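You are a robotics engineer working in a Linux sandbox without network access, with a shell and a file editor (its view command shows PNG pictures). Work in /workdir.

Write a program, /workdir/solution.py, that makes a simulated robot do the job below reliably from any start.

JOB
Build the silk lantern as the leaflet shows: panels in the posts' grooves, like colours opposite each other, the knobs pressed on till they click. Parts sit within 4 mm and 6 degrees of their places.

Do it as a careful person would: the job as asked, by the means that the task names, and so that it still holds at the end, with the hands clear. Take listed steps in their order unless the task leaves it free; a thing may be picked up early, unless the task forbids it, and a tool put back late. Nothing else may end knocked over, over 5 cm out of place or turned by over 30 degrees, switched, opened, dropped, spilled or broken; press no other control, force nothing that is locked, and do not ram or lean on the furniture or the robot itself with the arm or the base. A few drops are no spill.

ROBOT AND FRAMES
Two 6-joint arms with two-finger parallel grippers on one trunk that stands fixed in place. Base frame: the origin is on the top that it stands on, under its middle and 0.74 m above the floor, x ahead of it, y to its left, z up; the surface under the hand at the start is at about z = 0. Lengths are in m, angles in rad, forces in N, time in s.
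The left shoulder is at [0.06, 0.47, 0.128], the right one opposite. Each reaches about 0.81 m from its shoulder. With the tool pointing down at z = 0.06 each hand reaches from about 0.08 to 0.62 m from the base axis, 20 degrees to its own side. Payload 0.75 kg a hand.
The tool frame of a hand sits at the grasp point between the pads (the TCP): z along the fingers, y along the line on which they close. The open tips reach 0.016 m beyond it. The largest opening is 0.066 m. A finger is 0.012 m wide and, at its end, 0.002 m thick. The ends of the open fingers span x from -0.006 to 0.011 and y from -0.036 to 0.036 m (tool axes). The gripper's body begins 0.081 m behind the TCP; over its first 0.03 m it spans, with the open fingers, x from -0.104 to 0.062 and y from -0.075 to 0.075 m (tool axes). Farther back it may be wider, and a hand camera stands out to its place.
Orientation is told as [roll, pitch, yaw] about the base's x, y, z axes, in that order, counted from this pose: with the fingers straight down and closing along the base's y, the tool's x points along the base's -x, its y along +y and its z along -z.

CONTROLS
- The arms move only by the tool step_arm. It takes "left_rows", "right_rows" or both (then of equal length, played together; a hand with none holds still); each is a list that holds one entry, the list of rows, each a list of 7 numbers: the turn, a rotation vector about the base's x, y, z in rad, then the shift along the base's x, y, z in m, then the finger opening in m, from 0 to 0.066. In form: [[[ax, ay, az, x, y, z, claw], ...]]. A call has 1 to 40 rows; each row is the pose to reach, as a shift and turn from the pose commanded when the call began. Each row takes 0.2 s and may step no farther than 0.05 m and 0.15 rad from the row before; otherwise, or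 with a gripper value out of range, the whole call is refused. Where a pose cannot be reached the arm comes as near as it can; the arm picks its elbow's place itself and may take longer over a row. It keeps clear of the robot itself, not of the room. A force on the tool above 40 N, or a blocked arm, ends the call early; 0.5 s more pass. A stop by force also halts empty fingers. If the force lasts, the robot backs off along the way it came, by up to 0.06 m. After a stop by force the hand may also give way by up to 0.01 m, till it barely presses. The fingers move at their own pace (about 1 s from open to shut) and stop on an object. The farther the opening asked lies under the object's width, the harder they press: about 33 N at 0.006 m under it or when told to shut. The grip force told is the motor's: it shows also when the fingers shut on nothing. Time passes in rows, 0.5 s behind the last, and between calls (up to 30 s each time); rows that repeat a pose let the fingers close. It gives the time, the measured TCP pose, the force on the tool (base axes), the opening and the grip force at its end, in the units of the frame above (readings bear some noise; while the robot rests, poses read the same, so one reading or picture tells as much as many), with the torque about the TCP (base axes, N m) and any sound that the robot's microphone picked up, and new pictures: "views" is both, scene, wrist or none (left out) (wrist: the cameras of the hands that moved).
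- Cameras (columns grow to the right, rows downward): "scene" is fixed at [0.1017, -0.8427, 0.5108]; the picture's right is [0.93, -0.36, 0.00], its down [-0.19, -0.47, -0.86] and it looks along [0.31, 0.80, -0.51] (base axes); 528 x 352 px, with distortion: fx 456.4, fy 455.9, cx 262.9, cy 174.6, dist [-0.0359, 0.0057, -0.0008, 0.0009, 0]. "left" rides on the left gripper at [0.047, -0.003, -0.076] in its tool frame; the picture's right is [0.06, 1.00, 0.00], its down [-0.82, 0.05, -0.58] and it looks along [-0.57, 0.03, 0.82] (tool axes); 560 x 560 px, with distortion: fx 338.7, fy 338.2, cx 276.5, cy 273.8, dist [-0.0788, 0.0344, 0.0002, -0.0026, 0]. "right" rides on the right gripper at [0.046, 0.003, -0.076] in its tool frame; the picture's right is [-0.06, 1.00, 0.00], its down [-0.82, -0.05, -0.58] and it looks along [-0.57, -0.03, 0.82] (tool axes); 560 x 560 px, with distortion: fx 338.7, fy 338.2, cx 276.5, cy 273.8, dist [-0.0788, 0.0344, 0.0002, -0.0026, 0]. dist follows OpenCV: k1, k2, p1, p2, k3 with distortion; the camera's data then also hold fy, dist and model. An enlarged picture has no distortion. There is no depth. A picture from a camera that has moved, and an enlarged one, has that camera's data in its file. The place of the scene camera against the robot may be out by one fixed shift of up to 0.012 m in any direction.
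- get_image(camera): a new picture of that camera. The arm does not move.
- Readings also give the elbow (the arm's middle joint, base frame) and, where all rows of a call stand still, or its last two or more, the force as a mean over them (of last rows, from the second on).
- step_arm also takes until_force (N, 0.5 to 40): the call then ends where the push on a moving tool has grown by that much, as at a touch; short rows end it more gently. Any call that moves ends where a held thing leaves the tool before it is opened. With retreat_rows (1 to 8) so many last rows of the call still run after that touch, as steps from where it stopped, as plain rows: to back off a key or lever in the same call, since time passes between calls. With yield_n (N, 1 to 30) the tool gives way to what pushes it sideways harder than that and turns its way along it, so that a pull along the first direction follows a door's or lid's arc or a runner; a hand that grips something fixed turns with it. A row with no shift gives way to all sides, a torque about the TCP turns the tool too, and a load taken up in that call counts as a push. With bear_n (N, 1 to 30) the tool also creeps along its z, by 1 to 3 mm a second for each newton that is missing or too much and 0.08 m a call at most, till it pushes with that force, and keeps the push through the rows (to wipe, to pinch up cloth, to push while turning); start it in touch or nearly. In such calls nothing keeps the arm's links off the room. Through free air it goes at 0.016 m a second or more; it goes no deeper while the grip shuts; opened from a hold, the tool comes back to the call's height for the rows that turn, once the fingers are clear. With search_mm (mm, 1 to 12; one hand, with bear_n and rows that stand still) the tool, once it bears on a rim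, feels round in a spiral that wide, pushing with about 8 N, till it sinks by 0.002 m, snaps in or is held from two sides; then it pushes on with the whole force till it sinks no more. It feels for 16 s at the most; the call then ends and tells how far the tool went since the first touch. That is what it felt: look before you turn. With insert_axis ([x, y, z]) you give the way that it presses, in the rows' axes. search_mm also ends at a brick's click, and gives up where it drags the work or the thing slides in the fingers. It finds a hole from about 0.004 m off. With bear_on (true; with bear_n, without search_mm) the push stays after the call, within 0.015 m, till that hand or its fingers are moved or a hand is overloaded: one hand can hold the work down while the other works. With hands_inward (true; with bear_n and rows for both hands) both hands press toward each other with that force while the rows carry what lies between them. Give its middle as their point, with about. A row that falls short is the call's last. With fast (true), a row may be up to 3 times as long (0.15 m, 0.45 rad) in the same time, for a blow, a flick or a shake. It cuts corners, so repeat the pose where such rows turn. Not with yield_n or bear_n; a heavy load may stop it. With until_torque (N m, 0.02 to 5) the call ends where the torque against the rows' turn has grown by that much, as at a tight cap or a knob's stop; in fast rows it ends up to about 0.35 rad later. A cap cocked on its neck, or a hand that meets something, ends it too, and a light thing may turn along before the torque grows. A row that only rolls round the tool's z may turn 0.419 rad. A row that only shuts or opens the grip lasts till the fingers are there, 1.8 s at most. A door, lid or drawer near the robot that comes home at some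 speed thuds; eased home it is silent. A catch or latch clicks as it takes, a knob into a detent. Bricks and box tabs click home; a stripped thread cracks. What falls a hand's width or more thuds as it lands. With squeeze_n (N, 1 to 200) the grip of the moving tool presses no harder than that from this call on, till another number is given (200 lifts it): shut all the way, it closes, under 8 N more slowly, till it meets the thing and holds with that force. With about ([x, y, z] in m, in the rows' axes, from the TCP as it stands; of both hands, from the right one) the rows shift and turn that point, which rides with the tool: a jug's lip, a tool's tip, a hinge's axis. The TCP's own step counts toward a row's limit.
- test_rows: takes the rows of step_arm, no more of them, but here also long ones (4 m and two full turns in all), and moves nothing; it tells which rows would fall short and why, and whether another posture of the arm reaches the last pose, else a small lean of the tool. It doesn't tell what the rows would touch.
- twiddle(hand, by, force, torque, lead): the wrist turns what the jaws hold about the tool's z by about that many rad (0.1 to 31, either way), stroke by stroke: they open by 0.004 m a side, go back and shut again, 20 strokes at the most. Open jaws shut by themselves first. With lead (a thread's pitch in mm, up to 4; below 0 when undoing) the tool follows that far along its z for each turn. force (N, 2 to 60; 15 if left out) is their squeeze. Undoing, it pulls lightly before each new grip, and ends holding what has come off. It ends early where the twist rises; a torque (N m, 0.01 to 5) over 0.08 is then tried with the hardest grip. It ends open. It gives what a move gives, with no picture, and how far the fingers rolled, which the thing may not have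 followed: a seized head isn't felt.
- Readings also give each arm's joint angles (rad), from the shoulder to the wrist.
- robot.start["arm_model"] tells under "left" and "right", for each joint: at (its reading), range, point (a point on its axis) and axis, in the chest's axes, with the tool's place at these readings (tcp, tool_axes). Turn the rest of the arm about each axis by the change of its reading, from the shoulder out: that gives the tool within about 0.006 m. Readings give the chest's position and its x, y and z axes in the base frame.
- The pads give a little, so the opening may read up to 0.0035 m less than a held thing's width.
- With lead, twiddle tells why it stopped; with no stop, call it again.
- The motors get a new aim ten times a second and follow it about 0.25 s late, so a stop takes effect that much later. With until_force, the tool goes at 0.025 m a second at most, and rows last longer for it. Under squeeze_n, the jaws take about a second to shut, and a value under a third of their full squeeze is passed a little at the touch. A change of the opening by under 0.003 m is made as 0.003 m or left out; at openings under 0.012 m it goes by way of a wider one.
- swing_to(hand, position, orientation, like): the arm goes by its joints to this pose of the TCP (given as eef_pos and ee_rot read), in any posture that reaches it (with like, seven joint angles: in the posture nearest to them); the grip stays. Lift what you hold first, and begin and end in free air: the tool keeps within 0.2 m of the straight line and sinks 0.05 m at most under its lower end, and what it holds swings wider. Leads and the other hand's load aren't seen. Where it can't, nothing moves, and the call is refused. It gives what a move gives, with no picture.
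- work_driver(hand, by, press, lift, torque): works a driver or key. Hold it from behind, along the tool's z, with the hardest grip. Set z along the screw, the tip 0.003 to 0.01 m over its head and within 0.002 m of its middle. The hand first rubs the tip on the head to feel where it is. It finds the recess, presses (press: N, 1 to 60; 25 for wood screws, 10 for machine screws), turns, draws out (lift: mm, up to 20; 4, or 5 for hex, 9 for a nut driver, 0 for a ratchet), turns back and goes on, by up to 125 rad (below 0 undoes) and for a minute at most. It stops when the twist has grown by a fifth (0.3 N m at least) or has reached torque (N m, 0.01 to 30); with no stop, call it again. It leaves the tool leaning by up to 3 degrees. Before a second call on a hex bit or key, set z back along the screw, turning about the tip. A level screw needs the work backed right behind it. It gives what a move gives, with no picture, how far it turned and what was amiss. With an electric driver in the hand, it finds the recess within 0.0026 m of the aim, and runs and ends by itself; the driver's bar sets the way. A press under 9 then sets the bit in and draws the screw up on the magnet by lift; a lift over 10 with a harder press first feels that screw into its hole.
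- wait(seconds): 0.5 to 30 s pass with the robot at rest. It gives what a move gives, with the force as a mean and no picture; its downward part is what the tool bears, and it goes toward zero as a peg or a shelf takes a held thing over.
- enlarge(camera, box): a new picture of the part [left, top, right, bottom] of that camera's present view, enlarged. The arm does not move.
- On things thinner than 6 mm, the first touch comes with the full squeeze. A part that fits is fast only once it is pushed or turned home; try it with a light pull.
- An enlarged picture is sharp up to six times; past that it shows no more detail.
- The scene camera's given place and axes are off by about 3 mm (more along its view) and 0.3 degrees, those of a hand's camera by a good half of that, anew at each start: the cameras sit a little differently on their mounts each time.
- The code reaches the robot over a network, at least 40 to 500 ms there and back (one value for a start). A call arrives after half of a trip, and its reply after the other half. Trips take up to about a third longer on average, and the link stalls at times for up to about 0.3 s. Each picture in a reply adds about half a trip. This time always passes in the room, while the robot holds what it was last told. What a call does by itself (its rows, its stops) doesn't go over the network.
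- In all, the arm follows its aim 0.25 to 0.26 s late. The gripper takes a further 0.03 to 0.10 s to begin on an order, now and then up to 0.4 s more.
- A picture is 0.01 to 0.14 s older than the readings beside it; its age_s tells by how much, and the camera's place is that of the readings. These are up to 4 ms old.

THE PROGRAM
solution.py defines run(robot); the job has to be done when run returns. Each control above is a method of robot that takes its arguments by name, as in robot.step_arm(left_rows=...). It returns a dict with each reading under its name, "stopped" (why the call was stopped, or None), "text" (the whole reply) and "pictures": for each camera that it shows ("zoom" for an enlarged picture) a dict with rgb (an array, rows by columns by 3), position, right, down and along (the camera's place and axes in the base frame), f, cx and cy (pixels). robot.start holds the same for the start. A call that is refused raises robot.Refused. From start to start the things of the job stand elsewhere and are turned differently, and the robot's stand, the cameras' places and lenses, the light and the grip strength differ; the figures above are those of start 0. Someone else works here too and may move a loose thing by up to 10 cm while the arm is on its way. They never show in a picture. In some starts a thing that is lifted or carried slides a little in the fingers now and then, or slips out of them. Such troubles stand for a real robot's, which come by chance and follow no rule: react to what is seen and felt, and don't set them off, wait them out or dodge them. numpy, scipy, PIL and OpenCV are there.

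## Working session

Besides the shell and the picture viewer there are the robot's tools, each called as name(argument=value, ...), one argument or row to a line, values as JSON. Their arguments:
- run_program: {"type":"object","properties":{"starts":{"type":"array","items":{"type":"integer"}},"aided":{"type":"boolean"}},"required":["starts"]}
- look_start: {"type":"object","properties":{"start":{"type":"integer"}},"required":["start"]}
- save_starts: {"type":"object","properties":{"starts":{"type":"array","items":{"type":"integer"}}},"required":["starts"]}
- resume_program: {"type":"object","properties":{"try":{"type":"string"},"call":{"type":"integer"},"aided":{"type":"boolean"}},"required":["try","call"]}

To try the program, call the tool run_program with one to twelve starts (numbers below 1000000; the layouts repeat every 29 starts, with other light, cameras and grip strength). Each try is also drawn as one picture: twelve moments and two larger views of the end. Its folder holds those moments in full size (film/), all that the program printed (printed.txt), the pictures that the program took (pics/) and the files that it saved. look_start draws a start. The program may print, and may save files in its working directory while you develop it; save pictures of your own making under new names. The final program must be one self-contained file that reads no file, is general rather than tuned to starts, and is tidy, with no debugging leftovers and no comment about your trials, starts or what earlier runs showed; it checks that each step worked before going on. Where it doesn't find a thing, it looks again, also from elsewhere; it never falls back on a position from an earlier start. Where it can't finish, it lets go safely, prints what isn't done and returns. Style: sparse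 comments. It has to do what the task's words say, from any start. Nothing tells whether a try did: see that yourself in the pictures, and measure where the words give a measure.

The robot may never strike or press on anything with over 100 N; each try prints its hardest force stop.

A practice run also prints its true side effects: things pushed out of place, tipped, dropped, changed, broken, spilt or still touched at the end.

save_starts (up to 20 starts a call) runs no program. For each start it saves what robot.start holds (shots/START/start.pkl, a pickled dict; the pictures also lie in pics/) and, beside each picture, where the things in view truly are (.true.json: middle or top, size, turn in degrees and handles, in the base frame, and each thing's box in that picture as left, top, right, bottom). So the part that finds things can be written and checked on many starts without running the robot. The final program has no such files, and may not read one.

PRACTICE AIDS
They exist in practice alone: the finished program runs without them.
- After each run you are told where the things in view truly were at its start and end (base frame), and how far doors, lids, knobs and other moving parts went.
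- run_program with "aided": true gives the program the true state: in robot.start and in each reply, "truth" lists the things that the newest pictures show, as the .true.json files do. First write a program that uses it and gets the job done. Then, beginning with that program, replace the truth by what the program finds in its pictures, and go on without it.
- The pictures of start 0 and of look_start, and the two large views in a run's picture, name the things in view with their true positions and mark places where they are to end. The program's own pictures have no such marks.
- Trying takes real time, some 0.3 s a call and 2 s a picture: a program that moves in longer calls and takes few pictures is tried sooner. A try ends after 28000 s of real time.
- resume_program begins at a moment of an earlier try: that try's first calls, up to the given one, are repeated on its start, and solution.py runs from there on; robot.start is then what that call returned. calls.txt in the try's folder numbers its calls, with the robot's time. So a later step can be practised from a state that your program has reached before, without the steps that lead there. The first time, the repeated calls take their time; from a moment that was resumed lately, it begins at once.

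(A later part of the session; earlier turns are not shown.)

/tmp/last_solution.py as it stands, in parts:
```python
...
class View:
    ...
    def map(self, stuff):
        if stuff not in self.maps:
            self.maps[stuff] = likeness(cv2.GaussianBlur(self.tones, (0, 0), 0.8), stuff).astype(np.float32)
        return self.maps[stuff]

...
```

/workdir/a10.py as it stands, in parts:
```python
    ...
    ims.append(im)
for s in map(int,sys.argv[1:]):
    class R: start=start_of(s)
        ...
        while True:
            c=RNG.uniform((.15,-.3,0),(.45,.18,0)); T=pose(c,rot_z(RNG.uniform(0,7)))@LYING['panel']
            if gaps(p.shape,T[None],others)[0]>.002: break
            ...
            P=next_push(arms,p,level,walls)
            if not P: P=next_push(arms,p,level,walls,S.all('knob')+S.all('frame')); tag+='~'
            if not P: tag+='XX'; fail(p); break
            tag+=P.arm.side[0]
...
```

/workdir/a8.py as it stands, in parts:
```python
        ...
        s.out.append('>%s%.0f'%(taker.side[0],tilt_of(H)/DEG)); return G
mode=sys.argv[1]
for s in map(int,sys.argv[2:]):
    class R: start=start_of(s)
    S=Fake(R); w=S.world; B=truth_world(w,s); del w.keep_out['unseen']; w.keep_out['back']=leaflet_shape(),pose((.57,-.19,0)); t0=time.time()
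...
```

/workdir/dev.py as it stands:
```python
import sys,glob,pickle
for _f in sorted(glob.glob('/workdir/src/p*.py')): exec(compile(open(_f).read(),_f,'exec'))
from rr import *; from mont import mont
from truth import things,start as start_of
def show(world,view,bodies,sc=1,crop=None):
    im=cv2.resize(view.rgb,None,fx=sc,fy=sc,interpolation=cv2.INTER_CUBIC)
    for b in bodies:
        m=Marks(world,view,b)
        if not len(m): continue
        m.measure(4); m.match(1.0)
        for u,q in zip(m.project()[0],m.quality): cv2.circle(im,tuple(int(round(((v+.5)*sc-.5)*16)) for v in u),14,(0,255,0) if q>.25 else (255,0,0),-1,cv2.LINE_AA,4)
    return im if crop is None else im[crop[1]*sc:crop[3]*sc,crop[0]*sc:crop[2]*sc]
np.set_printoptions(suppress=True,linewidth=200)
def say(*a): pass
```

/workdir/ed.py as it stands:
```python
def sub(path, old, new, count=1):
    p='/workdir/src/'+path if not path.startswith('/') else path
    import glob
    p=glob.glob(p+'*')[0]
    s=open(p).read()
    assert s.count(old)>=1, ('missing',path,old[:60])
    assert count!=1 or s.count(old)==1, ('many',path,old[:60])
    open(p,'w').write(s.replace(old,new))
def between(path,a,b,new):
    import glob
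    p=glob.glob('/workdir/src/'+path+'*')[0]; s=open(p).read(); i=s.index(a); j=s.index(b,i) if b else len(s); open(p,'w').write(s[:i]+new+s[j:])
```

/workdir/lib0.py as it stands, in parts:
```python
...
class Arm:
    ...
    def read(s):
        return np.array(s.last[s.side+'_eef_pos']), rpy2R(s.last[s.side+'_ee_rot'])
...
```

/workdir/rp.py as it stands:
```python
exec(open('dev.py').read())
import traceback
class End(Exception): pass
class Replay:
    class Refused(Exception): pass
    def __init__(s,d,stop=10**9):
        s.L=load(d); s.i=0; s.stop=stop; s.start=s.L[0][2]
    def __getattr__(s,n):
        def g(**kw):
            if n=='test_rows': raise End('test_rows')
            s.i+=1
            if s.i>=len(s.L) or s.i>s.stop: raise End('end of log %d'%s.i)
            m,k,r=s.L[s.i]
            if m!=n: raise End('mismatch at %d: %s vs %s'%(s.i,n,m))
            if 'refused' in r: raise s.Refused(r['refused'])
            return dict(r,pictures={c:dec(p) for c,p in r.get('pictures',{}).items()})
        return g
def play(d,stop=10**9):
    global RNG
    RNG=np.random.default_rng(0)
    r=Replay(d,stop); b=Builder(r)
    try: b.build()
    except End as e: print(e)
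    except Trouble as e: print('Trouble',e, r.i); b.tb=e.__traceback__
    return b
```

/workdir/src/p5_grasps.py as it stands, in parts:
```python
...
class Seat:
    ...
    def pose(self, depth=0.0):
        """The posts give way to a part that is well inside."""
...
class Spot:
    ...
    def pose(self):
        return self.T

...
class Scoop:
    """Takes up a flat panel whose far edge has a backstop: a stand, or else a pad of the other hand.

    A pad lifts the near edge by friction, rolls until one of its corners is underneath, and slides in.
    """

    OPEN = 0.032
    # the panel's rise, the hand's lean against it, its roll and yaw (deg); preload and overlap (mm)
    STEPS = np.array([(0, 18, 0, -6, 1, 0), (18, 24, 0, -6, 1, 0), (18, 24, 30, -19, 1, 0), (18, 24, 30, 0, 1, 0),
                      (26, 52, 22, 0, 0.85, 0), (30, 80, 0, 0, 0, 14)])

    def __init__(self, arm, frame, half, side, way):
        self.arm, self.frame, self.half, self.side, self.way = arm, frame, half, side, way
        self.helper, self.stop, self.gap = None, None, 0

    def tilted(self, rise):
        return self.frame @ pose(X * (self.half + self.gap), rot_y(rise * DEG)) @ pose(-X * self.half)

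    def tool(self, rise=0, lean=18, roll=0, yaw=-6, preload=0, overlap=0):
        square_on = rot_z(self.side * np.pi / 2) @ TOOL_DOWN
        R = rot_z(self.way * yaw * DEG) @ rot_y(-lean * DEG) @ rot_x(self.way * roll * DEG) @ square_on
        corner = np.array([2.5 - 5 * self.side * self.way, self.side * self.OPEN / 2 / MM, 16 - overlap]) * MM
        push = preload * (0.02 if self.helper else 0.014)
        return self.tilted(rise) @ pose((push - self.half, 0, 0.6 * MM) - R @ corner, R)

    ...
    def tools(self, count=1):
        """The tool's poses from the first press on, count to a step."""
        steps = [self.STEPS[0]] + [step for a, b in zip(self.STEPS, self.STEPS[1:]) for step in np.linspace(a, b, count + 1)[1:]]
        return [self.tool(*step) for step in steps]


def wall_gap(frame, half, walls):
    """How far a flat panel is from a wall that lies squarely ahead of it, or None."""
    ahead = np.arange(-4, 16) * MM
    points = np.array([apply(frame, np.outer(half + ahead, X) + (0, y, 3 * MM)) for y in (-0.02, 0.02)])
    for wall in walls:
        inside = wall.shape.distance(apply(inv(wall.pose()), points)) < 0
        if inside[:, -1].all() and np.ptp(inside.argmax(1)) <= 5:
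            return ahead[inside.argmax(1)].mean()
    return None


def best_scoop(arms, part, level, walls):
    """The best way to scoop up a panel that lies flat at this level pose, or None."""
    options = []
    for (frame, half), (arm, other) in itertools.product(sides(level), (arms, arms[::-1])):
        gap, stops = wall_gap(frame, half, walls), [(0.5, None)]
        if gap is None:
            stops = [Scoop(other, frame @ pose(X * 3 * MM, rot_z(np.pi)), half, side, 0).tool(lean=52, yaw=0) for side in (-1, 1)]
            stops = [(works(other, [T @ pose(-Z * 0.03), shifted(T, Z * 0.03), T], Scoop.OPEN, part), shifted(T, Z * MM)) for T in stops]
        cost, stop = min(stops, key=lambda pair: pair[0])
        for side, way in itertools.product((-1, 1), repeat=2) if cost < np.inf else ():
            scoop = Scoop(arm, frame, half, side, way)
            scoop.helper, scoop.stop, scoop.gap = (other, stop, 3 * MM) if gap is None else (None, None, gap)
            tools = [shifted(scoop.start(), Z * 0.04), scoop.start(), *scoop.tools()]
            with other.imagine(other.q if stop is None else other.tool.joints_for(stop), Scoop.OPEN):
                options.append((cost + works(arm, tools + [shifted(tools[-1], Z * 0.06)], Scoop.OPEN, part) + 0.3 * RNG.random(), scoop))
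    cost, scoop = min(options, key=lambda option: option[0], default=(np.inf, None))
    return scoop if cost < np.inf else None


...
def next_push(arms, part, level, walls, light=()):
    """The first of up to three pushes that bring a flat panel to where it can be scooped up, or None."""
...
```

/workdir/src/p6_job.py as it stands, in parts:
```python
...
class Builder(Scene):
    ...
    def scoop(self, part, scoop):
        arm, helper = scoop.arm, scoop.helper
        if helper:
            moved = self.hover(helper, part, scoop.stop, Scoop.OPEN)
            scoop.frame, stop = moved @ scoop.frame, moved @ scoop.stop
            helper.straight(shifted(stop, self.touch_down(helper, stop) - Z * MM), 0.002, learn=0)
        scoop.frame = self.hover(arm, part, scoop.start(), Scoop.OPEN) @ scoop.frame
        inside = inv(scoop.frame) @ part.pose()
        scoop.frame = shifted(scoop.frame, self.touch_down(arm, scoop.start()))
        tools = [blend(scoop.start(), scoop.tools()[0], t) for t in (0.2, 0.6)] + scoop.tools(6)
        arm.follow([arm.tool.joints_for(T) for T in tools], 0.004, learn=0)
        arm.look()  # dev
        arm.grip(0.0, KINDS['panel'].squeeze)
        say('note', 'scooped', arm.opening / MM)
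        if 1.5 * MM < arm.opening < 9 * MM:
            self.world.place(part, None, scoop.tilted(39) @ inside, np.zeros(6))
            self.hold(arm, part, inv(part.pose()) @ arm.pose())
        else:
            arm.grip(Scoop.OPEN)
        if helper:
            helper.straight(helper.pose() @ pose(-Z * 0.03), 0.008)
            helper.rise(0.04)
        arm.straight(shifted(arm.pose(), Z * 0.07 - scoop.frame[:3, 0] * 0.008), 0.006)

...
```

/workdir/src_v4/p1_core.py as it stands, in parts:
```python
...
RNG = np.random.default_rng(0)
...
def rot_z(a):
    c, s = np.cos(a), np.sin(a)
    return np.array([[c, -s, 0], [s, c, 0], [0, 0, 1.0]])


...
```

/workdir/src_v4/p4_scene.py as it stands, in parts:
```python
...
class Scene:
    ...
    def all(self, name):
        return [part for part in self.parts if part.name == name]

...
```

```bash
cd /workdir && python - <<'E'
from ed import *
between('p5',"    # the panel's rise, the hand's lean","    def tilted(self, rise):",'''    # the panel's rise, the hand's lean against it, its roll and yaw (deg); the share of the preload; the overlap (mm)
    STEPS = np.array([(0, 18, 0, -6, 1, 0), (18, 24, 0, -6, 1, 0), (18, 24, 30, -19, 1, 0), (18, 24, 30, 0, 1, 0)])

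    def __init__(self, arm, frame, half, side, way=0, rise=30):
        self.arm, self.frame, self.half, self.side, self.way, self.rise = arm, frame, half, side, way, rise
        self.helper, self.stop, self.gap = None, None, 0

''')
between('p5',"        steps = [self.STEPS[0]]","def wall_gap",'''        steps = np.r_[self.STEPS, [(10 + self.rise / 2, 52, 20, 0, 0.85, 0), (self.rise, 80, 0, 0, 0, 14)]]
        return [self.tool(*step) for step in [steps[0], *np.concatenate(np.linspace(steps[:-1], steps[1:], count + 1, axis=1)[:, 1:])]]


''')
sub('p5',"half, side, 0).tool(","half, side).tool(")
sub('p5','''        for side, way in itertools.product((-1, 1), repeat=2) if cost < np.inf else ():
            scoop = Scoop(arm, frame, half, side, way)''','''        for side, way, rise in itertools.product((-1, 1), (-1, 1), (30,) if gap is None else (35, 60)) if cost < np.inf else ():
            scoop = Scoop(arm, frame, half, side, way, rise)''')
sub('p6','scoop.tilted(39)','scoop.tilted(scoop.rise + 9)')
s=open('a10.py').read()
s=s.replace("for s in map(int,sys.argv[1:]):","mode=sys.argv[1]\nfor s in map(int,sys.argv[2:]):\n    RNG=np.random.default_rng(s); PR=np.random.default_rng(s)")
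s=s.replace("c=RNG.uniform((.15,-.3,0),(.45,.18,0)); T=pose(c,rot_z(RNG.uniform(0,7)))","c=PR.uniform((.17,-.25,0),(.45,.15,0)); T=pose(c,rot_z(PR.uniform(0,7)))")
s=s.replace("    walls=[","    if 'f' in mode:\n        for b in S.all('frame'): b.shape=None\n    if 'k' in mode:\n        for b in S.all('knob'): b.shape=None\n    walls=[")
s=s.replace("            if not P: P=next_push(arms,p,level,walls,S.all('knob')+S.all('frame')); tag+='~'\n","")
open('a10.py','w').write(s)
E
(OMP_NUM_THREADS=1 timeout 560 python a10.py f 0 1 2 3 5 6 9 10 > v/f.txt &  OMP_NUM_THREADS=1 timeout 560 python a10.py fk 0 1 2 3 5 6 9 10 > v/fk.txt; wait); cat v/f.txt v/fk.txt
```

```text
0 (0.18 -0.20)rr Rw 5s | (0.21 0.04)lr Lw 12s | (0.19 0.08)lr Rw 13s | (0.25 0.02)r Rw 2s
1 (0.31 0.13)lll Lw 28s | (0.26 0.07)l Lw 3s | (0.21 0.14)l Rh 1s | (0.34 0.06)l Lw 1s
2 (0.25 0.01)l Rw 3s | (0.29 0.02)l Lw 1s | (0.27 -0.05)XX 2s | (0.26 0.12)ll Lw 10s
3 (0.19 -0.16)r Lh 1s | (0.20 -0.08)l Lh 0s | (0.29 -0.02) Lh 0s | (0.25 0.01) Rh 0s
5 (0.19 -0.10)r Rh 3s | (0.18 0.15)l Lw 2s | (0.29 0.14)l Lw 1s | (0.30 0.07)l Lw 1s
6 (0.17 0.14)XX 19s | (0.29 0.10)ll Lw 8s | (0.26 0.10)l Lw 2s | (0.39 0.14)l Lw 1s
9 (0.18 -0.08)XX 20s | (0.17 0.08)l Rh 1s | (0.26 0.03)r Rw 2s | (0.25 0.06) Rh 0s
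10 (0.21 0.05)l Lw 2s | (0.23 0.09)ll Lw 2s | (0.25 0.10)l Rw 1s | (0.25 -0.07)l Lw 1s
Counter({'ok': 29, 'XX': 3})
0 (0.18 -0.20)r Rw 1s | (0.21 0.04)lr Rw 12s | (0.19 0.08)lr Rw 12s | (0.25 0.02)r Rw 1s
1 (0.31 0.13)lll Lw 26s | (0.26 0.07)l Lw 3s | (0.21 0.14)l Rh 1s | (0.34 0.06)l Lw 1s
2 (0.25 0.01)l Lh 2s | (0.29 0.02)l Lw 1s | (0.27 -0.05)XX 2s | (0.26 0.12)ll Lw 9s
3 (0.19 -0.16)r Lh 1s | (0.20 -0.08)l Lh 0s | (0.29 -0.02) Lh 0s | (0.25 0.01) Rh 0s
5 (0.19 -0.10)r Rh 3s | (0.18 0.15)l Lw 2s | (0.29 0.14)l Lw 1s | (0.30 0.07)l Lw 1s
6 (0.17 0.14)XX 18s | (0.29 0.10)ll Lw 8s | (0.26 0.10)l Lw 2s | (0.39 0.14)l Lw 1s
9 (0.18 -0.08)XX 19s | (0.17 0.08)l Rh 1s | (0.26 0.03)r Rw 2s | (0.25 0.06) Rh 0s
10 (0.21 0.05)l Lw 2s | (0.23 0.09)ll Lw 2s | (0.25 0.10)l Rw 1s | (0.25 -0.07)l Lw 1s
Counter({'ok': 29, 'XX': 3})
```

```bash
cd /workdir && ls && wc -l src/*.py && cat mk.sh && cat res.py
```

```text
a1.py
a10.py
a11.py
a2.py
a3.py
a4.py
a4.txt
a5.py
a6.py
a7.py
a8.py
a9.py
c1.py
c2.py
c3.py
cal0.py
cap.py
cases
d1.py
d2.py
d3.py
d4.py
dev.py
devlog.py
e1.py
e2.py
e3.py
e4.py
e5.py
e6.py
e7.py
ed.py
ex1.py
ex2.py
exh.py
exp1.py
f1.py
f2.py
kin0.py
lib0.py
mem.py
mk.sh
mont.py
o2.py
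ov.py
pat
pat.py
pics
pv.py
res.py
rp.py
rr.py
runs
scen.py
shots
sl.sh
slips.py
sm.py
snap.py
snaps
solution.py
src
src_v1
src_v2
src_v3
src_v4
st.sh
start0
states
t1.py
t2.py
truth.py
v
x1.py
x2.py
   370 src/p1_core.py
   659 src/p2_vision.py
   333 src/p3_arm.py
   305 src/p4_scene.py
   424 src/p5_grasps.py
   609 src/p6_job.py
  2700 total
cd /workdir && cat src/p*.py devlog.py > solution.py
if [ -n "$1" ]; then echo "SCEN='$1'" >> solution.py; cat scen.py >> solution.py; fi
python -c "import solution"
# res.py run call script : solution.py = present sources, resumed with the state of that run at that call
import sys,os,subprocess
run,call,script=sys.argv[1:4]; path='/workdir/states/%s_%s.pkl'%(run,call); os.makedirs('states',exist_ok=True)
if not os.path.exists(path):
    exec(open('rp.py').read().replace("exec(open('dev.py').read())","exec(open('dev.py').read()); _src=open('runs/'+sys.argv[1]+'/solution.py').read(); exec(_src.split('import pickle as _pk')[0]); _st={}; exec(_src[_src.index('SCEN='):] if 'SCEN=' in _src else '')"))
    say=lambda *a:None
    b=play('runs/'+sys.argv[1],int(sys.argv[2]))
    for o in (b,b.left,b.right): o.robot=None; o.tb=None
    for v in b.views+[getattr(a,'view',b.views[0]) for a in (b.left,b.right)]: v.maps={}
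    pickle.dump(b,open(path,'wb'))
subprocess.run('cat src/p*.py devlog.py > solution.py',shell=True)
open('solution.py','a').write('''

class _U(_pk.Unpickler):
    def find_class(s,m,n): return globals()[n] if m=='__main__' else super().find_class(m,n)
def _run(robot):
    b=_U(open(%r,'rb')).load(); _st['b']=b
    for o in (b,b.left,b.right): o.robot=robot
    exp(b)
'''%path+open(sys.argv[3]).read())
```

```bash
cd /workdir && cat src/p1_core.py && cat src/p3_arm.py
```

```text
"""Builds the silk lantern: candle, posts, panels, frame, knobs.

Every part is tracked by fitting its model to the edges in the hand cameras' pictures. The same
filter learns how far the arms are from their readings. Each part is steered home by sight.
"""
import contextlib
import itertools

import cv2
import numpy as np
from scipy.ndimage import median_filter
from scipy.spatial import ConvexHull
from scipy.spatial.transform import Rotation

MM = 0.001
DEG = np.pi / 180
X, Y, Z = np.eye(3)
TOOL_DOWN = np.diag([-1.0, 1.0, -1.0])
RNG = np.random.default_rng(0)


class Trouble(Exception):
    """A step did not work."""


class Defeat(Trouble):
    """Trying again would not help."""


class Astray(Trouble):
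    """A thing is not where it was thought to be."""

    def __init__(self, thing, how='is not in its place'):
        super().__init__('the %s %s' % (thing.name, how))
        self.thing = thing


# ---------------------------------------------------------------- poses

def rot_x(a):
    c, s = np.cos(a), np.sin(a)
    return np.array([[1.0, 0, 0], [0, c, -s], [0, s, c]])


def rot_y(a):
    c, s = np.cos(a), np.sin(a)
    return np.array([[c, 0, s], [0, 1.0, 0], [-s, 0, c]])


def rot_z(a):
    c, s = np.cos(a), np.sin(a)
    return np.array([[c, -s, 0], [s, c, 0], [0, 0, 1.0]])


def rot_of(vector):
    return cv2.Rodrigues(np.array(vector, float))[0]


def turn_of(R):
    return Rotation.from_matrix(R[:3, :3]).as_rotvec()


def pose(p=(0, 0, 0), R=None):
    T = np.eye(4)
    T[:3, 3] = p
    if R is not None:
        T[:3, :3] = R
    return T


def inv(T):
    return pose(-T[:3, 3] @ T[:3, :3], T[:3, :3].T)


def apply(T, points):
    return np.asarray(points, float) @ T[:3, :3].T + T[:3, 3]


def shifted(T, by):
    return pose(T[:3, 3] + by, T[:3, :3])


def skew(v):
    return np.array([[0, -v[2], v[1]], [v[2], 0, -v[0]], [-v[1], v[0], 0]])


def adjoint(T):
    A = np.zeros((6, 6))
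    A[:3, :3] = A[3:, 3:] = T[:3, :3]
    A[3:, :3] = skew(T[:3, 3]) @ T[:3, :3]
    return A


def norm(v):
    return np.linalg.norm(v, axis=-1)


def unit(v):
    v = np.asarray(v, float)
    return v / (norm(v)[..., None] + 1e-12)


def yaw_of(T):
    return np.arctan2(T[1, 0], T[0, 0])


def tilt_of(T):
    return np.arccos(np.clip(T[2, 2], -1, 1))


def blend(A, B, t):
    return pose(A[:3, 3] + t * (B[:3, 3] - A[:3, 3]), rot_of(t * turn_of(B[:3, :3] @ A[:3, :3].T)) @ A[:3, :3])


def spread(turn_deg, shift_mm):
    return np.r_[np.broadcast_to(turn_deg, 3) * DEG, np.broadcast_to(shift_mm, 3) * MM]


# ---------------------------------------------------------------- kinematics

class Chain:
    """A six-joint arm with a spherical wrist; all links point up at zero."""

    def __init__(self, start, side):
        model = start['arm_model'][side]
        points = np.array(model['point'])
        self.shoulder = points[1] + np.round(start['chest position'], 3)
        self.upper, self.fore = norm(points[3] - points[1]), norm(points[5] - points[3])
        self.hand = round(norm(model['tcp'] - points[5]), 3)
        outward = np.cross(model['axis'][1], Z) @ (points[3] - points[1])
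        self.bend = np.arctan2(outward, points[3, 2] - points[1, 2]) - model['at'][1]
        self.low, self.high = np.array(model['range'])[[0, 1, 3, 4, 5, 6]].T.copy()
        self.low[2] = self.bend + 0.26
        self.low[4] = 0.22

    def links(self, q):
        """The tool's pose, the joints' axes and a point on each."""
        A = rot_z(q[0])
        B = A @ rot_y(q[1] + q[2])
        C = B @ rot_z(q[3])
        R = C @ rot_y(q[4]) @ rot_z(q[5])
        lean = q[1] + self.bend
        elbow = self.shoulder + self.upper * (A[:, 0] * np.sin(lean) + Z * np.cos(lean))
        wrist = elbow + self.fore * B[:, 2]
        axes = np.array([Z, A[:, 1], A[:, 1], B[:, 2], C[:, 1], R[:, 2]])
        points = np.array([self.shoulder, self.shoulder, elbow, wrist, wrist, wrist])
        return pose(wrist + self.hand * R[:, 2], R), axes, points

    def forward(self, q):
        return self.links(q)[0]

    def solve(self, T, margin=None):
        """Joint angles for a tool pose; with a margin, None unless they are that far inside their ranges."""
        w = T[:3, 3] - self.hand * T[:3, 2] - self.shoulder
        c = (w @ w - self.upper ** 2 - self.fore ** 2) / (2 * self.upper * self.fore)
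        b = np.arccos(np.clip(c, -1, 1))
        lean = np.arctan2(np.hypot(w[0], w[1]), w[2]) - np.arctan2(self.fore * np.sin(b), self.upper + self.fore * np.cos(b))
        waist = np.arctan2(w[1], w[0])
        M = (rot_z(waist) @ rot_y(lean + b)).T @ T[:3, :3]
        q = np.array([waist, lean - self.bend, b + self.bend, np.arctan2(M[1, 2], M[0, 2]),
                      np.arccos(np.clip(M[2, 2], -1, 1)), np.arctan2(M[2, 1], -M[2, 0])])
        return q if margin is None or self.room(q) >= margin else None

    def room(self, q):
        return min((q - self.low).min(), (self.high - q).min())


# ---------------------------------------------------------------- shapes

TABLE, WOOD, BRASS, WAX, FLAME, PINK, TEAL, BLACK, PINE, SILK, PAPER = range(11)
SIDES = 12
PITCH = 54 * MM
CORNERS = [np.array([sx * PITCH, sy * PITCH, 0]) for sx, sy in ((-1, -1), (1, -1), (1, 1), (-1, 1))]
BASE_TOP = 30 * MM
SOCKET_FLOOR = 8 * MM
POST_WOOD = 137 * MM
POST_TIP = 159 * MM
PANEL_W, PANEL_H = 96 * MM, 114 * MM
FRAME_H = 12 * MM
STAND_FLOOR = 8 * MM
STAND_TOP = 28 * MM


class Shape:
    """Convex solids, plus the edges and round outlines that show in a picture. Given in mm."""

    def __init__(self):
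        self.planes, self.stuff, self.cloud, self.edges, self.rounds = [], [], [], [], []

    def solid(self, points, stuff):
        points = np.array(points, float) * MM
        planes = np.unique(ConvexHull(points).equations.round(7), axis=0)
        self.planes.append(np.resize(planes, (SIDES + 2, 4)))
        self.stuff.append(stuff)
        self.cloud.append(points)
        on = np.abs(points @ planes[:, :3].T + planes[:, 3]) < 1e-5
        for i, j in itertools.combinations(range(len(points)), 2):
            if (on[i] & on[j]).sum() >= 2:
                count = min(12, int(norm(points[i] - points[j]) / 0.012))
                self.cloud.append(np.linspace(points[i], points[j], count + 2)[1:-1])

    def edge(self, a, b, slack=0.15, dark=(0, 0, 0), border=False):
        """dark points to the darker side; a border counts only where two materials meet."""
        self.edges.append(np.r_[np.array(a) * MM, np.array(b) * MM, dark, slack * MM, border, 1])

    def loop(self, points, slack=0.15, hole=False, border=False):
        points = np.array(points, float)
        for a, b in zip(points, np.roll(points, -1, 0)):
            self.edge(a, b, slack, unit(points.mean(0) - (a + b) / 2) * hole, border)
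            self.edges[-1][-1] = max(1, len(points) / 4) if hole else 1

    def box(self, low, high, stuff, edges=True):
        points = np.array(list(itertools.product(*zip(low, high))), float)
        self.solid(points, stuff)
        for a, b in itertools.combinations(points, 2):
            if edges and (a != b).sum() == 1:
                self.edge(a, b)

    def turned(self, profile, stuff, slack=0.15, solid=None):
        self.rounds.append((np.concatenate([ring(r, z, 40) for r, z in profile]) * MM, slack * MM))
        r, low, high = solid or (max(r for r, _ in profile), profile[0][1], profile[-1][1])
        self.solid(np.r_[ring(r, low, SIDES), ring(r, high, SIDES)], stuff)

    def done(self):
        self.planes, self.stuff = np.array(self.planes), np.array(self.stuff)
        self.edges = np.array(self.edges).reshape(-1, 12)
        self.cloud = np.concatenate(self.cloud)
        self.middle = (self.cloud.min(0) + self.cloud.max(0)) / 2
        self.radius = norm(self.cloud - self.middle).max()
        return self

    def samples(self):
        """Points just under the surface: (the points, the number of each one's material, the materials)."""
        points = RNG.uniform(self.cloud.min(0), self.cloud.max(0), (12000, 3))
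        depth = np.array([(points @ planes[:, :3].T + planes[:, 3]).max(1) for planes in self.planes])
        stuff = np.where(np.abs(depth.min(0) + 1.5 * MM) < 1.5 * MM, self.stuff[depth.argmin(0)], -1)
        stuffs = np.unique(stuff[stuff >= 0])
        groups = [points[stuff == s][:max(14, int(70 * (stuff == s).sum() / (stuff >= 0).sum()))] for s in stuffs]
        return np.concatenate(groups), np.repeat(np.arange(len(groups)), [len(g) for g in groups]), stuffs

    def distance(self, points):
        out = points @ self.planes[..., :3].reshape(-1, 3).T + self.planes[..., 3].ravel()
        return out.reshape(*points.shape[:-1], len(self.planes), -1).max(-1).min(-1)


def compound(parts):
    """One shape made of (shape, pose) parts."""
    s = Shape()
    for shape, T in parts:
        s.planes += list(shape.planes @ inv(T))
        s.stuff += list(shape.stuff)
        s.cloud.append(apply(T, shape.cloud))
        e = shape.edges
        s.edges += list(np.c_[apply(T, e[:, :3]), apply(T, e[:, 3:6]), e[:, 6:9] @ T[:3, :3].T, e[:, 9:]])
        s.rounds += [(apply(T, points), slack) for points, slack in shape.rounds]
    return s.done()


def ring(r, z, n, at=(0, 0)):
    a = np.arange(n) * 2 * np.pi / n
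    return np.c_[at[0] + r * np.cos(a), at[1] + r * np.sin(a), np.full(n, z)]


def square(half, z, at=(0, 0)):
    return np.array([[at[0] + sx * half, at[1] + sy * half, z] for sx, sy in ((-1, -1), (1, -1), (1, 1), (-1, 1))])


def base_shape():
    s = Shape()
    s.box((-78, -78, 0), (78, 78, 30), WOOD)
    for c in CORNERS:
        s.loop(square(10.6, 29.6, c / MM), 0.4, hole=True)
    s.loop(ring(19.8, 29.6, 16), 0.5, hole=True)
    return s.done()


def groove_edges(s, R):
    def at(*p):
        return R @ p
    for y in (-3.2, 3.2):
        s.edge(at(10, y, 137), at(5, y, 137), 0.1)
        s.edge(at(10, y, 137), at(10, y, 20), 0.15, dark=at(0, -np.sign(y), 0))
    s.edge(at(5, -3.2, 137), at(5, 3.2, 137), 0.1)


def post_shape(grooves=(0, 1)):
    """The grooves face +x and +y."""
    s = Shape()
    s.box((-10, -10, 0), (10, 10, 137), WOOD, edges=False)
    s.loop(square(10, 0), hole=-1)
    for k in range(4):
        R = rot_z(k * np.pi / 2)
        s.edge(R @ (10, 10, 0), R @ (10, 10, 137))
        for y in (-1, 1):
            s.edge(R @ (10, 10 * y, 137), R @ (10, 3.2 * y, 137), 0.1)
        if k in grooves:
            groove_edges(s, R)
    s.turned([(3.5, 137), (3.5, 155), (1.2, 159)], BRASS, 0.1, solid=(3.5, 137, 157))
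    return s.done()


def panel_shape(colour):
    s = Shape()
    for low, high in (((-48, 0), (-39, 114)), ((39, 0), (48, 114)), ((-39, 0), (39, 9)), ((-39, 105), (39, 114))):
        s.box((low[0], -2.5, low[1]), (high[0], 2.5, high[1]), WOOD, edges=False)
    s.box((-39, -0.5, 9), (39, 0.5, 105), colour, edges=False)
    outline = [(-48, 0), (48, 0), (48, 114), (-48, 114)]
    for x, z in outline:
        s.edge((x, -2.5, z), (x, 2.5, z), 0.1)
    for y in (-1, 1):
        s.loop([(x, 2.5 * y, z) for x, z in outline])
        for depth in (2.5, 0.5):
            s.loop([(x, depth * y, z) for x, z in ((-39, 9), (39, 9), (39, 105), (-39, 105))], 0.25, border=True)
    return s.done()


def frame_shape():
    s = Shape()
    for k in range(4):
        s.solid(np.array(list(itertools.product((-68, 68), (40, 68), (0, 12)))) @ rot_z(k * np.pi / 2), WOOD)
    for half in (40, 68):
        s.loop(square(half, 0), 0.2)
        s.loop(square(half, 12))
    for a, b in zip(square(68, 0), square(68, 12)):
        s.edge(a, b)
    for c in CORNERS:
        s.loop(ring(4.2, 12, 8, c / MM), 0.2, hole=True)
    return s.done()


def candle_shape():
    s = Shape()
    s.turned([(19, 0), (19, 48)], WAX, 0.2)
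    s.loop(ring(19, 48, 24), 0.2)
    s.turned([(1.5, 48), (4, 54), (3.3, 59), (0.6, 65)], FLAME, 0.4, solid=(3.5, 48, 62))
    return s.done()


def knob_shape():
    s = Shape()
    s.turned([(8.3, 0), (8.3, 12)], BRASS, 0.2)
    s.turned([(8.6, 12), (10.6, 15), (11, 18.5), (9.8, 22), (6, 24.3), (1, 25)], BRASS, 0.25, solid=(10, 13.5, 23))
    return s.done()


def plain_shape(low, high, stuff, edges=False):
    s = Shape()
    s.box(low, high, stuff, edges)
    return s.done()


def finger_shape(sign):
    """The inner face of the tip lies at y = 0."""
    def slab(z, x0, x1, inner, outer):
        return [(x, y * sign, z) for x in (x0, x1) for y in (inner, outer)]
    s = Shape()
    s.solid(slab(16, -2.5, 7.5, 0, 2) + slab(-50, -20.7, 16, 4.9, 42), BLACK)
    s.solid(slab(-50, -20.7, 16, 4.9, 42) + slab(-81, -24, 22, 7, 42), BLACK)
    s.edge((7.5, 0, 16), (-2.5, 0, 16), 0.3)
    s.edge((-2.5, 0, 16), (-15.3, 3.4 * sign, -30.3), 0.3)
    s.edge((7.5, 2 * sign, 16), (10, 14 * sign, -3.8), 0.5)
    return s.done()


def palm_shape():
    s = Shape()
    for low, high in (((-45, -75, -125), (62, 75, -81)), ((-112, -30, -160), (-45, 30, -85)),
                      ((28, -22, -81), (64, 22, -66)), ((-42, -45, -235), (42, 45, -125))):
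        s.box(low, high, BLACK, edges=False)
    return s.done()


# ---------------------------------------------------------------- the arms

WIDE = 0.066
FAR = 0.05


def read_pose(reply, side):
    return pose(reply[side + '_eef_pos'], Rotation.from_euler('xyz', reply[side + '_ee_rot']).as_matrix() @ TOOL_DOWN)


def picture_pose(picture):
    U, _, V = np.linalg.svd(np.array([picture['right'], picture['down'], picture['along']], float).T)
    return pose(picture['position'], U @ V)


def gaps(shape, poses, others):
    """The distance, up to FAR, from a shape at each of these poses to the other (shape, pose) pairs."""
    gap = np.full(len(poses), FAR)
    for other, T in others:
        rel = inv(T) @ poses
        R, p = rel[:, :3, :3], rel[:, :3, 3]
        near = other.distance(R @ shape.middle + p) < shape.radius + FAR
        near[near] = shape.distance(((other.middle - p[near])[:, None] @ R[near])[:, 0]) < other.radius + FAR if near.any() else []
        if near.any():
            R, p = R[near], p[near, None]
            both = np.minimum(other.distance(shape.cloud @ R.transpose(0, 2, 1) + p).min(1),
                              shape.distance((other.cloud - p) @ R).min(1))
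            gap[near] = np.minimum(gap[near], both)
    return gap


class Arm:
    """Moves one arm by joint angles, leading each joint by as much as weight and friction hold it back."""

    STICK = np.array([2.8, 6.9, 4.8, 3.6, 3.5, 2.8]) * 1e-3
    DROOP = np.array([0, 20.0, 7.5, 8.5, 7.0, 0]) * 1e-3

    def __init__(self, robot, world, side):
        self.robot, self.world, self.side = robot, world, side
        self.chain = Chain(robot.start, side)
        self.command, self.in_step = read_pose(robot.start, side), False
        self.q = self.chain.solve(self.command)
        stand = Node(world, 'stand', None, pose(), spread(0.3, 2.5))
        self.tool = ToolNode(world, side, stand, self.chain, self.q)
        mount = inv(self.command) @ picture_pose(robot.start['pictures'][side])
        self.camera = Node(world, 'camera', self.tool, mount, spread(0.2, (1.8, 1.8, 3)))
        self.camera.table = []
        self.fingers = [Node(world, 'finger', self.tool, pose(), shape=finger_shape(s)) for s in (-1, 1)]
        self.palm = Node(world, 'palm', self.tool, pose(), shape=palm_shape())
        self.links = [Node(world, 'link', None, pose(), shape=plain_shape((-42, -45, -45), (42, 45, 300), BLACK)) for _ in 'ab']
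        self.learned, self.way = np.zeros((2, 6)), np.zeros(6)
        self.claw, self.held, self.sounds = WIDE, None, ''
        self.note(robot.start)

    def note(self, reply):
        self.reply = reply
        self.sounds += reply.get('heard') or ''
        q = self.chain.solve(read_pose(reply, self.side))
        self.world.joints_moved(self.tool, q)
        self.stand_at(q, reply[self.side + '_opening'])

    def stand_at(self, q, opening):
        self.q = self.tool.q = q
        self.opening = opening
        for sign, finger in zip((-1, 1), self.fingers):
            finger.T = pose(Y * sign * (opening + 1.5 * MM * (self.claw == 0)) / 2)
        for link, T in zip(self.links, self.link_poses(q)):
            link.T = T

    @contextlib.contextmanager
    def imagine(self, q, opening):
        before = self.q, self.opening
        self.stand_at(q, opening)
        try:
            yield
        finally:
            self.stand_at(*before)

    def link_poses(self, q):
        _, axes, points = self.chain.links(q)
        along = unit(points[2:4] - points[1:3])
        return [pose(p, np.c_[np.cross(axes[1], z), axes[1], z]) for p, z in zip(points[1:3], along)]

    def pose(self):
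        return self.tool.pose()

    def pads(self):
        """The middle of the pads, as a pose in the held part."""
        return inv(self.held.T) @ pose(Z * 6 * MM)

    def lead(self, q, way):
        droop = np.r_[0, self.tool.loads(q), 0] * self.DROOP
        learned = self.learned.mean(0) + way * (self.learned[1] - self.learned[0]) / 2
        return way * (self.STICK + 0.32 * np.abs(droop)) - droop + learned

    def resume(self):
        """Sets the commanded pose anew, since it is unknown at the start and after a stop."""
        T = self.chain.forward(self.q + self.lead(self.q, 0))
        angles = Rotation.from_matrix(T[:3, :3] @ TOOL_DOWN.T).as_euler('xyz')
        try:
            self.note(self.robot.swing_to(hand=self.side, position=T[:3, 3].tolist(), orientation=angles.tolist(),
                                          like=list(self.reply[self.side + '_joint angles'])))
        except self.robot.Refused:
            return
        self.command, self.in_step = T, not self.reply['stopped']

    def send(self, commands, **options):
        """Plays commanded joint angles, a row each. False if the call was stopped."""
        commands = self.spaced(commands)
        for first in range(0, len(commands), 40):
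            poses = [self.chain.forward(q) for q in commands[first:first + 40]]
            back = self.command[:3, :3].T
            rows = [np.r_[turn_of(T[:3, :3] @ back), T[:3, 3] - self.command[:3, 3], self.claw].tolist() for T in poses]
            self.note(self.robot.step_arm(**{self.side + '_rows': [rows]}, **options))
            self.command = poses[-1]
            cut_short = self.reply['stopped'] or 'out of reach' in self.reply['text']
            if cut_short:
                self.command, self.in_step = read_pose(self.reply, self.side), False
            self.check_grip()
            if cut_short:
                return False
        return True

    def check_grip(self):
        if self.held and (self.reply['stopped'] or self.reply[self.side + '_grip_force'] < 6):
            self.note(self.robot.wait(seconds=1.5))
        if self.held and self.opening < 1.5 * MM:
            part, self.held = self.held, None
            fall = apply(part.pose(), part.shape.cloud)[:, 2].min()
            self.world.place(part, None, shifted(part.pose(), -Z * fall), np.zeros(6))
            raise Astray(part, 'slipped out of the hand')

    def spaced(self, commands):
        """Adds rows wherever one would step too far."""
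        out, last = [], self.chain.solve(self.command)
        for q in commands:
            A, B = self.chain.forward(last), self.chain.forward(q)
            count = max(norm(B[:3, 3] - A[:3, 3]) / 0.042, norm(turn_of(inv(A) @ B)) / 0.13, np.abs(q - last).max() / 0.13, 1)
            out += list(np.linspace(last, q, int(np.ceil(count)) + 1)[1:])
            last = q
        return out

    def follow(self, path, step=0.03, learn=0.5, rest=0, **options):
        """Goes through the joint angles of path in rows of at most step (m), easing in and out."""
        if not self.in_step:
            self.resume()
        points = [self.q]
        for q in path:
            A, B = self.chain.forward(points[-1]), self.chain.forward(q)
            count = max(norm(B[:3, 3] - A[:3, 3]) / step, norm(q - points[-1]) / min(0.11, 8 * step), 1)
            leg = np.linspace(points[-1], q, int(np.ceil(count)) + 1)
            if step > 0.012 and np.abs(leg[1] - leg[0]).max() > 0.02 and len(path) < 8:
                leg = np.r_[leg[:1], [0.6 * leg[0] + 0.4 * leg[1]], leg[1:-1], q + np.outer((0.45, 0.15, 0), leg[-2] - q)]
            points += list(leg[1:])
        way, commands = self.way, []
        for before, q in zip(points, points[1:]):
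            way = np.clip(way + (q - before) / 0.8e-3, -1, 1)
            commands.append(q + self.lead(q, way))
        self.way = way
        arrived = self.send(commands + commands[-1:] * rest, **options)
        if arrived and self.in_step:
            miss = learn * np.clip(points[-1] - self.q, -0.012, 0.012) * np.abs(way)
            self.learned = np.clip(self.learned + miss * np.where(np.array([way < 0, way > 0]), 1, 0.3), -0.02, 0.02)
        return arrived

    def grip(self, claw, squeeze=200):
        if not self.in_step:
            self.resume()
        self.claw = claw
        self.note(self.robot.step_arm(**{self.side + '_rows': [[[0, 0, 0, 0, 0, 0, claw]] * 2]}, squeeze_n=squeeze))

    def straight(self, T, step=0.012, **options):
        """Moves the tool along a straight line, as far as it reaches."""
        A = self.pose()
        for share in (1, 0.8, 0.6, 0.4, 0.2):
            path = self.line(A, blend(A, T, share), -0.03)
            if path is not None:
                return self.follow(path[1:], step, **options) and share == 1
        return False

    def rise(self, height, step=0.012):
        return self.straight(shifted(self.pose(), Z * height), step, learn=0)

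    def settle(self, T, points, within, tries=8, above=Z):
        """Comes down on the pose T until these points of the tool are near their places, seen from above.

        Each joint arrives the way that it will go on. It sticks and jumps, so this takes a few tries.
        """
        for count in range(tries):
            q = self.tool.joints_for(T)
            if self.chain.room(q) < -0.03:
                raise Trouble('a place is out of reach of the %s arm' % self.side)
            down = q - self.tool.joints_for(shifted(T, above * 4 * MM))
            back = q - np.sign(down) * np.maximum(np.abs(down), 0.005)
            self.follow([back, back, q], step=0.0015, learn=0.6 if count == 0 else 0.3)
            miss = norm(np.cross(apply(self.pose(), points) - apply(T, points), above)).max()
            if miss < within * (1 + 0.12 * count):
                break
        return miss

    def look(self):
        self.view = View(self.robot.get_image(camera=self.side)['pictures'][self.side], self.camera).balance(self.world)
        return self.view

    def zoom(self, points, least=110):
        """An enlarged picture round these points, or None if they are out of view."""
        seen = apply(inv(self.camera.pose()), points)
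        pixels = self.view.pixels(seen)
        pixels = pixels[self.view.inside(pixels, 0) & (seen[:, 2] > 0)]
        if not len(pixels):
            return None
        size = np.clip(np.ptp(pixels, axis=0).max() + 30, least, self.view.size.min())
        corner = np.clip((pixels.min(0) + pixels.max(0) - size) / 2, 0, self.view.size - size)
        box = [int(v) for v in (*corner, *(corner + size))]
        view = View(self.robot.enlarge(camera=self.side, box=box)['pictures']['zoom'], self.camera)
        return view.balance(self.world)

    # ------------------------------------------------------------ free paths

    def hand(self, T, opening):
        """The (shape, pose) of the fingers and the palm, with the tool at T."""
        return [(f.shape, T @ pose(Y * sign * opening / 2)) for f, sign in zip(self.fingers, (-1, 1))] + [(self.palm.shape, T)]

    def clearance(self, qs, ignore=(), opening=None, load=None, floor=0.0):
        """How far the arm is from everything at each of these joint angles. load is (body, its pose in the tool)."""
        if load is None and self.held and self.held not in ignore:
            load = self.held, self.held.T
        tools = np.array([self.tool.pose_at(q) for q in qs])
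        links = np.array([self.link_poses(q) for q in qs])
        hand = self.hand(tools, max(self.opening, self.claw) if opening is None else opening)
        parts = [(*piece, extra) for piece, extra in zip(hand, (0, 0, 6 * MM))] + [(self.links[1].shape, links[:, 1], 10 * MM)]
        if load:
            parts.append((load[0].shape, tools @ load[1], 0))
        others = [(b.shape, b.pose()) for b in self.world.bodies()
                  if not (b.within(self.tool) or b in self.links or b in ignore or (load and b is load[0]))]
        others += self.world.keep_out.values()
        gap = np.full(len(qs), FAR)
        for shape, poses, extra in parts:
            lowest = (poses[:, 2, :3] @ shape.cloud.T).min(1) + poses[:, 2, 3]
            gap = np.minimum(gap, np.minimum(gaps(shape, poses, others), lowest - floor) - extra)
        return gap

    def route(self, goal, margin=0.022):
        """A joint path to the goal that keeps clear of things, and high where it can."""
        ends = np.array([self.q, goal])
        for floor in (0.07, 0.03, 0.0):
            if (self.clearance(ends, floor=floor) >= np.minimum(self.clearance(ends), margin)).all():
                break
        end_gaps = self.clearance(ends, floor=floor)

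        def free(a, b):
            qs = np.linspace(a, b, int(norm(a - b) / 0.035) + 2)
            away = np.maximum(norm(qs[:, None] - ends) - 0.15, 0)
            need = np.minimum((end_gaps - 1.5 * MM + 0.04 * away).min(1), margin)
            return all((self.clearance(qs[k::4], floor=floor) >= need[k::4]).all() for k in (2, 0, 1, 3) if k < len(qs))

        if free(*ends):
            return [goal]
        trees = [[[self.q]], [[goal]]]
        for count in range(600):
            mine, other = trees[count % 2], trees[1 - count % 2]
            if count < 40 or RNG.random() < 0.3:
                T = self.chain.forward(mine[RNG.integers(len(mine))][-1])
                q = self.chain.solve(shifted(T, RNG.normal(size=3) * 0.03 + Z * RNG.uniform(0, 0.15)))
            else:
                q = ends[0] + RNG.random() * (ends[1] - ends[0]) + RNG.normal(size=6) * 0.4
            q = np.clip(q, self.chain.low + 0.06, self.chain.high - 0.06)
            branch = min(mine, key=lambda path: norm(path[-1] - q))
            q = branch[-1] + (q - branch[-1]) * min(1, 0.6 / (norm(q - branch[-1]) + 1e-9))
            if not free(branch[-1], q):
                continue
            mine.append(branch + [q])
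            rest = min(other, key=lambda path: norm(path[-1] - q))
            if free(q, rest[-1]):
                path = (mine[-1] + rest[::-1])[::1 if count % 2 == 0 else -1]
                short = path[:1]
                while len(path) > 1:
                    k = next(k for k in range(len(path) - 1, 0, -1) if k == 1 or free(path[0], path[k]))
                    path = path[k:]
                    short.append(path[0])
                return short[1:]
        raise Trouble('no free way for the %s arm' % self.side)

    def travel(self, goal):
        if goal is None:
            raise Trouble('a place is out of reach of the %s arm' % self.side)
        for _ in range(3):
            if self.follow(self.route(goal), learn=0.25):
                return
            self.rise(0.02)
        raise Trouble('the %s arm is held up' % self.side)

    def strain(self, T):
        """How awkward a pose is for the arm; infinite where it is out of reach."""
        true = self.chain.solve(inv(self.tool.parent.pose()) @ T)
        q = true - self.tool.T[:6]
        room = np.minimum(q - self.chain.low, self.chain.high - q)
        if room.min() < 0.035:
            return np.inf
        return np.exp(-room / (0.1, 0.1, 0.15, 0.1, 0.08, 0.15)).sum() + 0.1 * q[3] ** 2 + 0.02 * q[5] ** 2

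    def line(self, A, B, margin=0.0):
        """Joint angles along a straight line of the tool, or None where it is out of reach."""
        count = int(max(norm(B[:3, 3] - A[:3, 3]) / 0.015, norm(turn_of(inv(A) @ B)) / 0.1)) + 1
        qs = [self.tool.joints_for(blend(A, B, t), margin) for t in np.linspace(0, 1, count + 1)]
        if any(q is None for q in qs) or np.abs(np.diff(qs, axis=0)).max() > 0.5:
            return None
        return qs

    def viewpoint(self, target, distance, way, within, floor, ignore):
        """Joint angles from which the camera sees the target along about this way."""
        aim = self.camera.T[:3, :3] @ unit([0, -0.2, 1])
        out = target - self.chain.shoulder
        found = []
        for lean, side, roll, scale in RNG.uniform((-1.4, -0.5, -2.9, 0.88), (0.3, 0.5, 2.9, 1.12), (900, 4)):
            R = rot_z(np.arctan2(out[1], out[0])) @ rot_y(lean) @ rot_x(side) @ rot_z(roll) @ TOOL_DOWN
            off = np.arccos(np.clip(R @ aim @ unit(way), -1, 1))
            if off < within:
                q = self.tool.joints_for(pose(target - R @ (aim * distance * scale + self.camera.T[:3, 3]), R), 0.1)
                if q is not None:
                    found.append((2 * off + 0.35 * norm(q - self.q) + 2 * abs(scale - 1), q))
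        for _, q in sorted(found, key=lambda pair: pair[0])[:60]:
            if self.clearance([q], floor=floor)[0] > 0.03 and self.sees(q, target, ignore):
                return q
        return None

    def sees(self, q, target, ignore):
        camera = self.tool.pose_at(q) @ self.camera.T
        others = [b for b in self.world.bodies() if not (b.within(self.tool) or b in self.links or b in ignore)]
        ray = apply(inv(camera), target)
        return cast(others, camera, ray[None] / ray[2])[0][0] > ray[2] - 0.015
```

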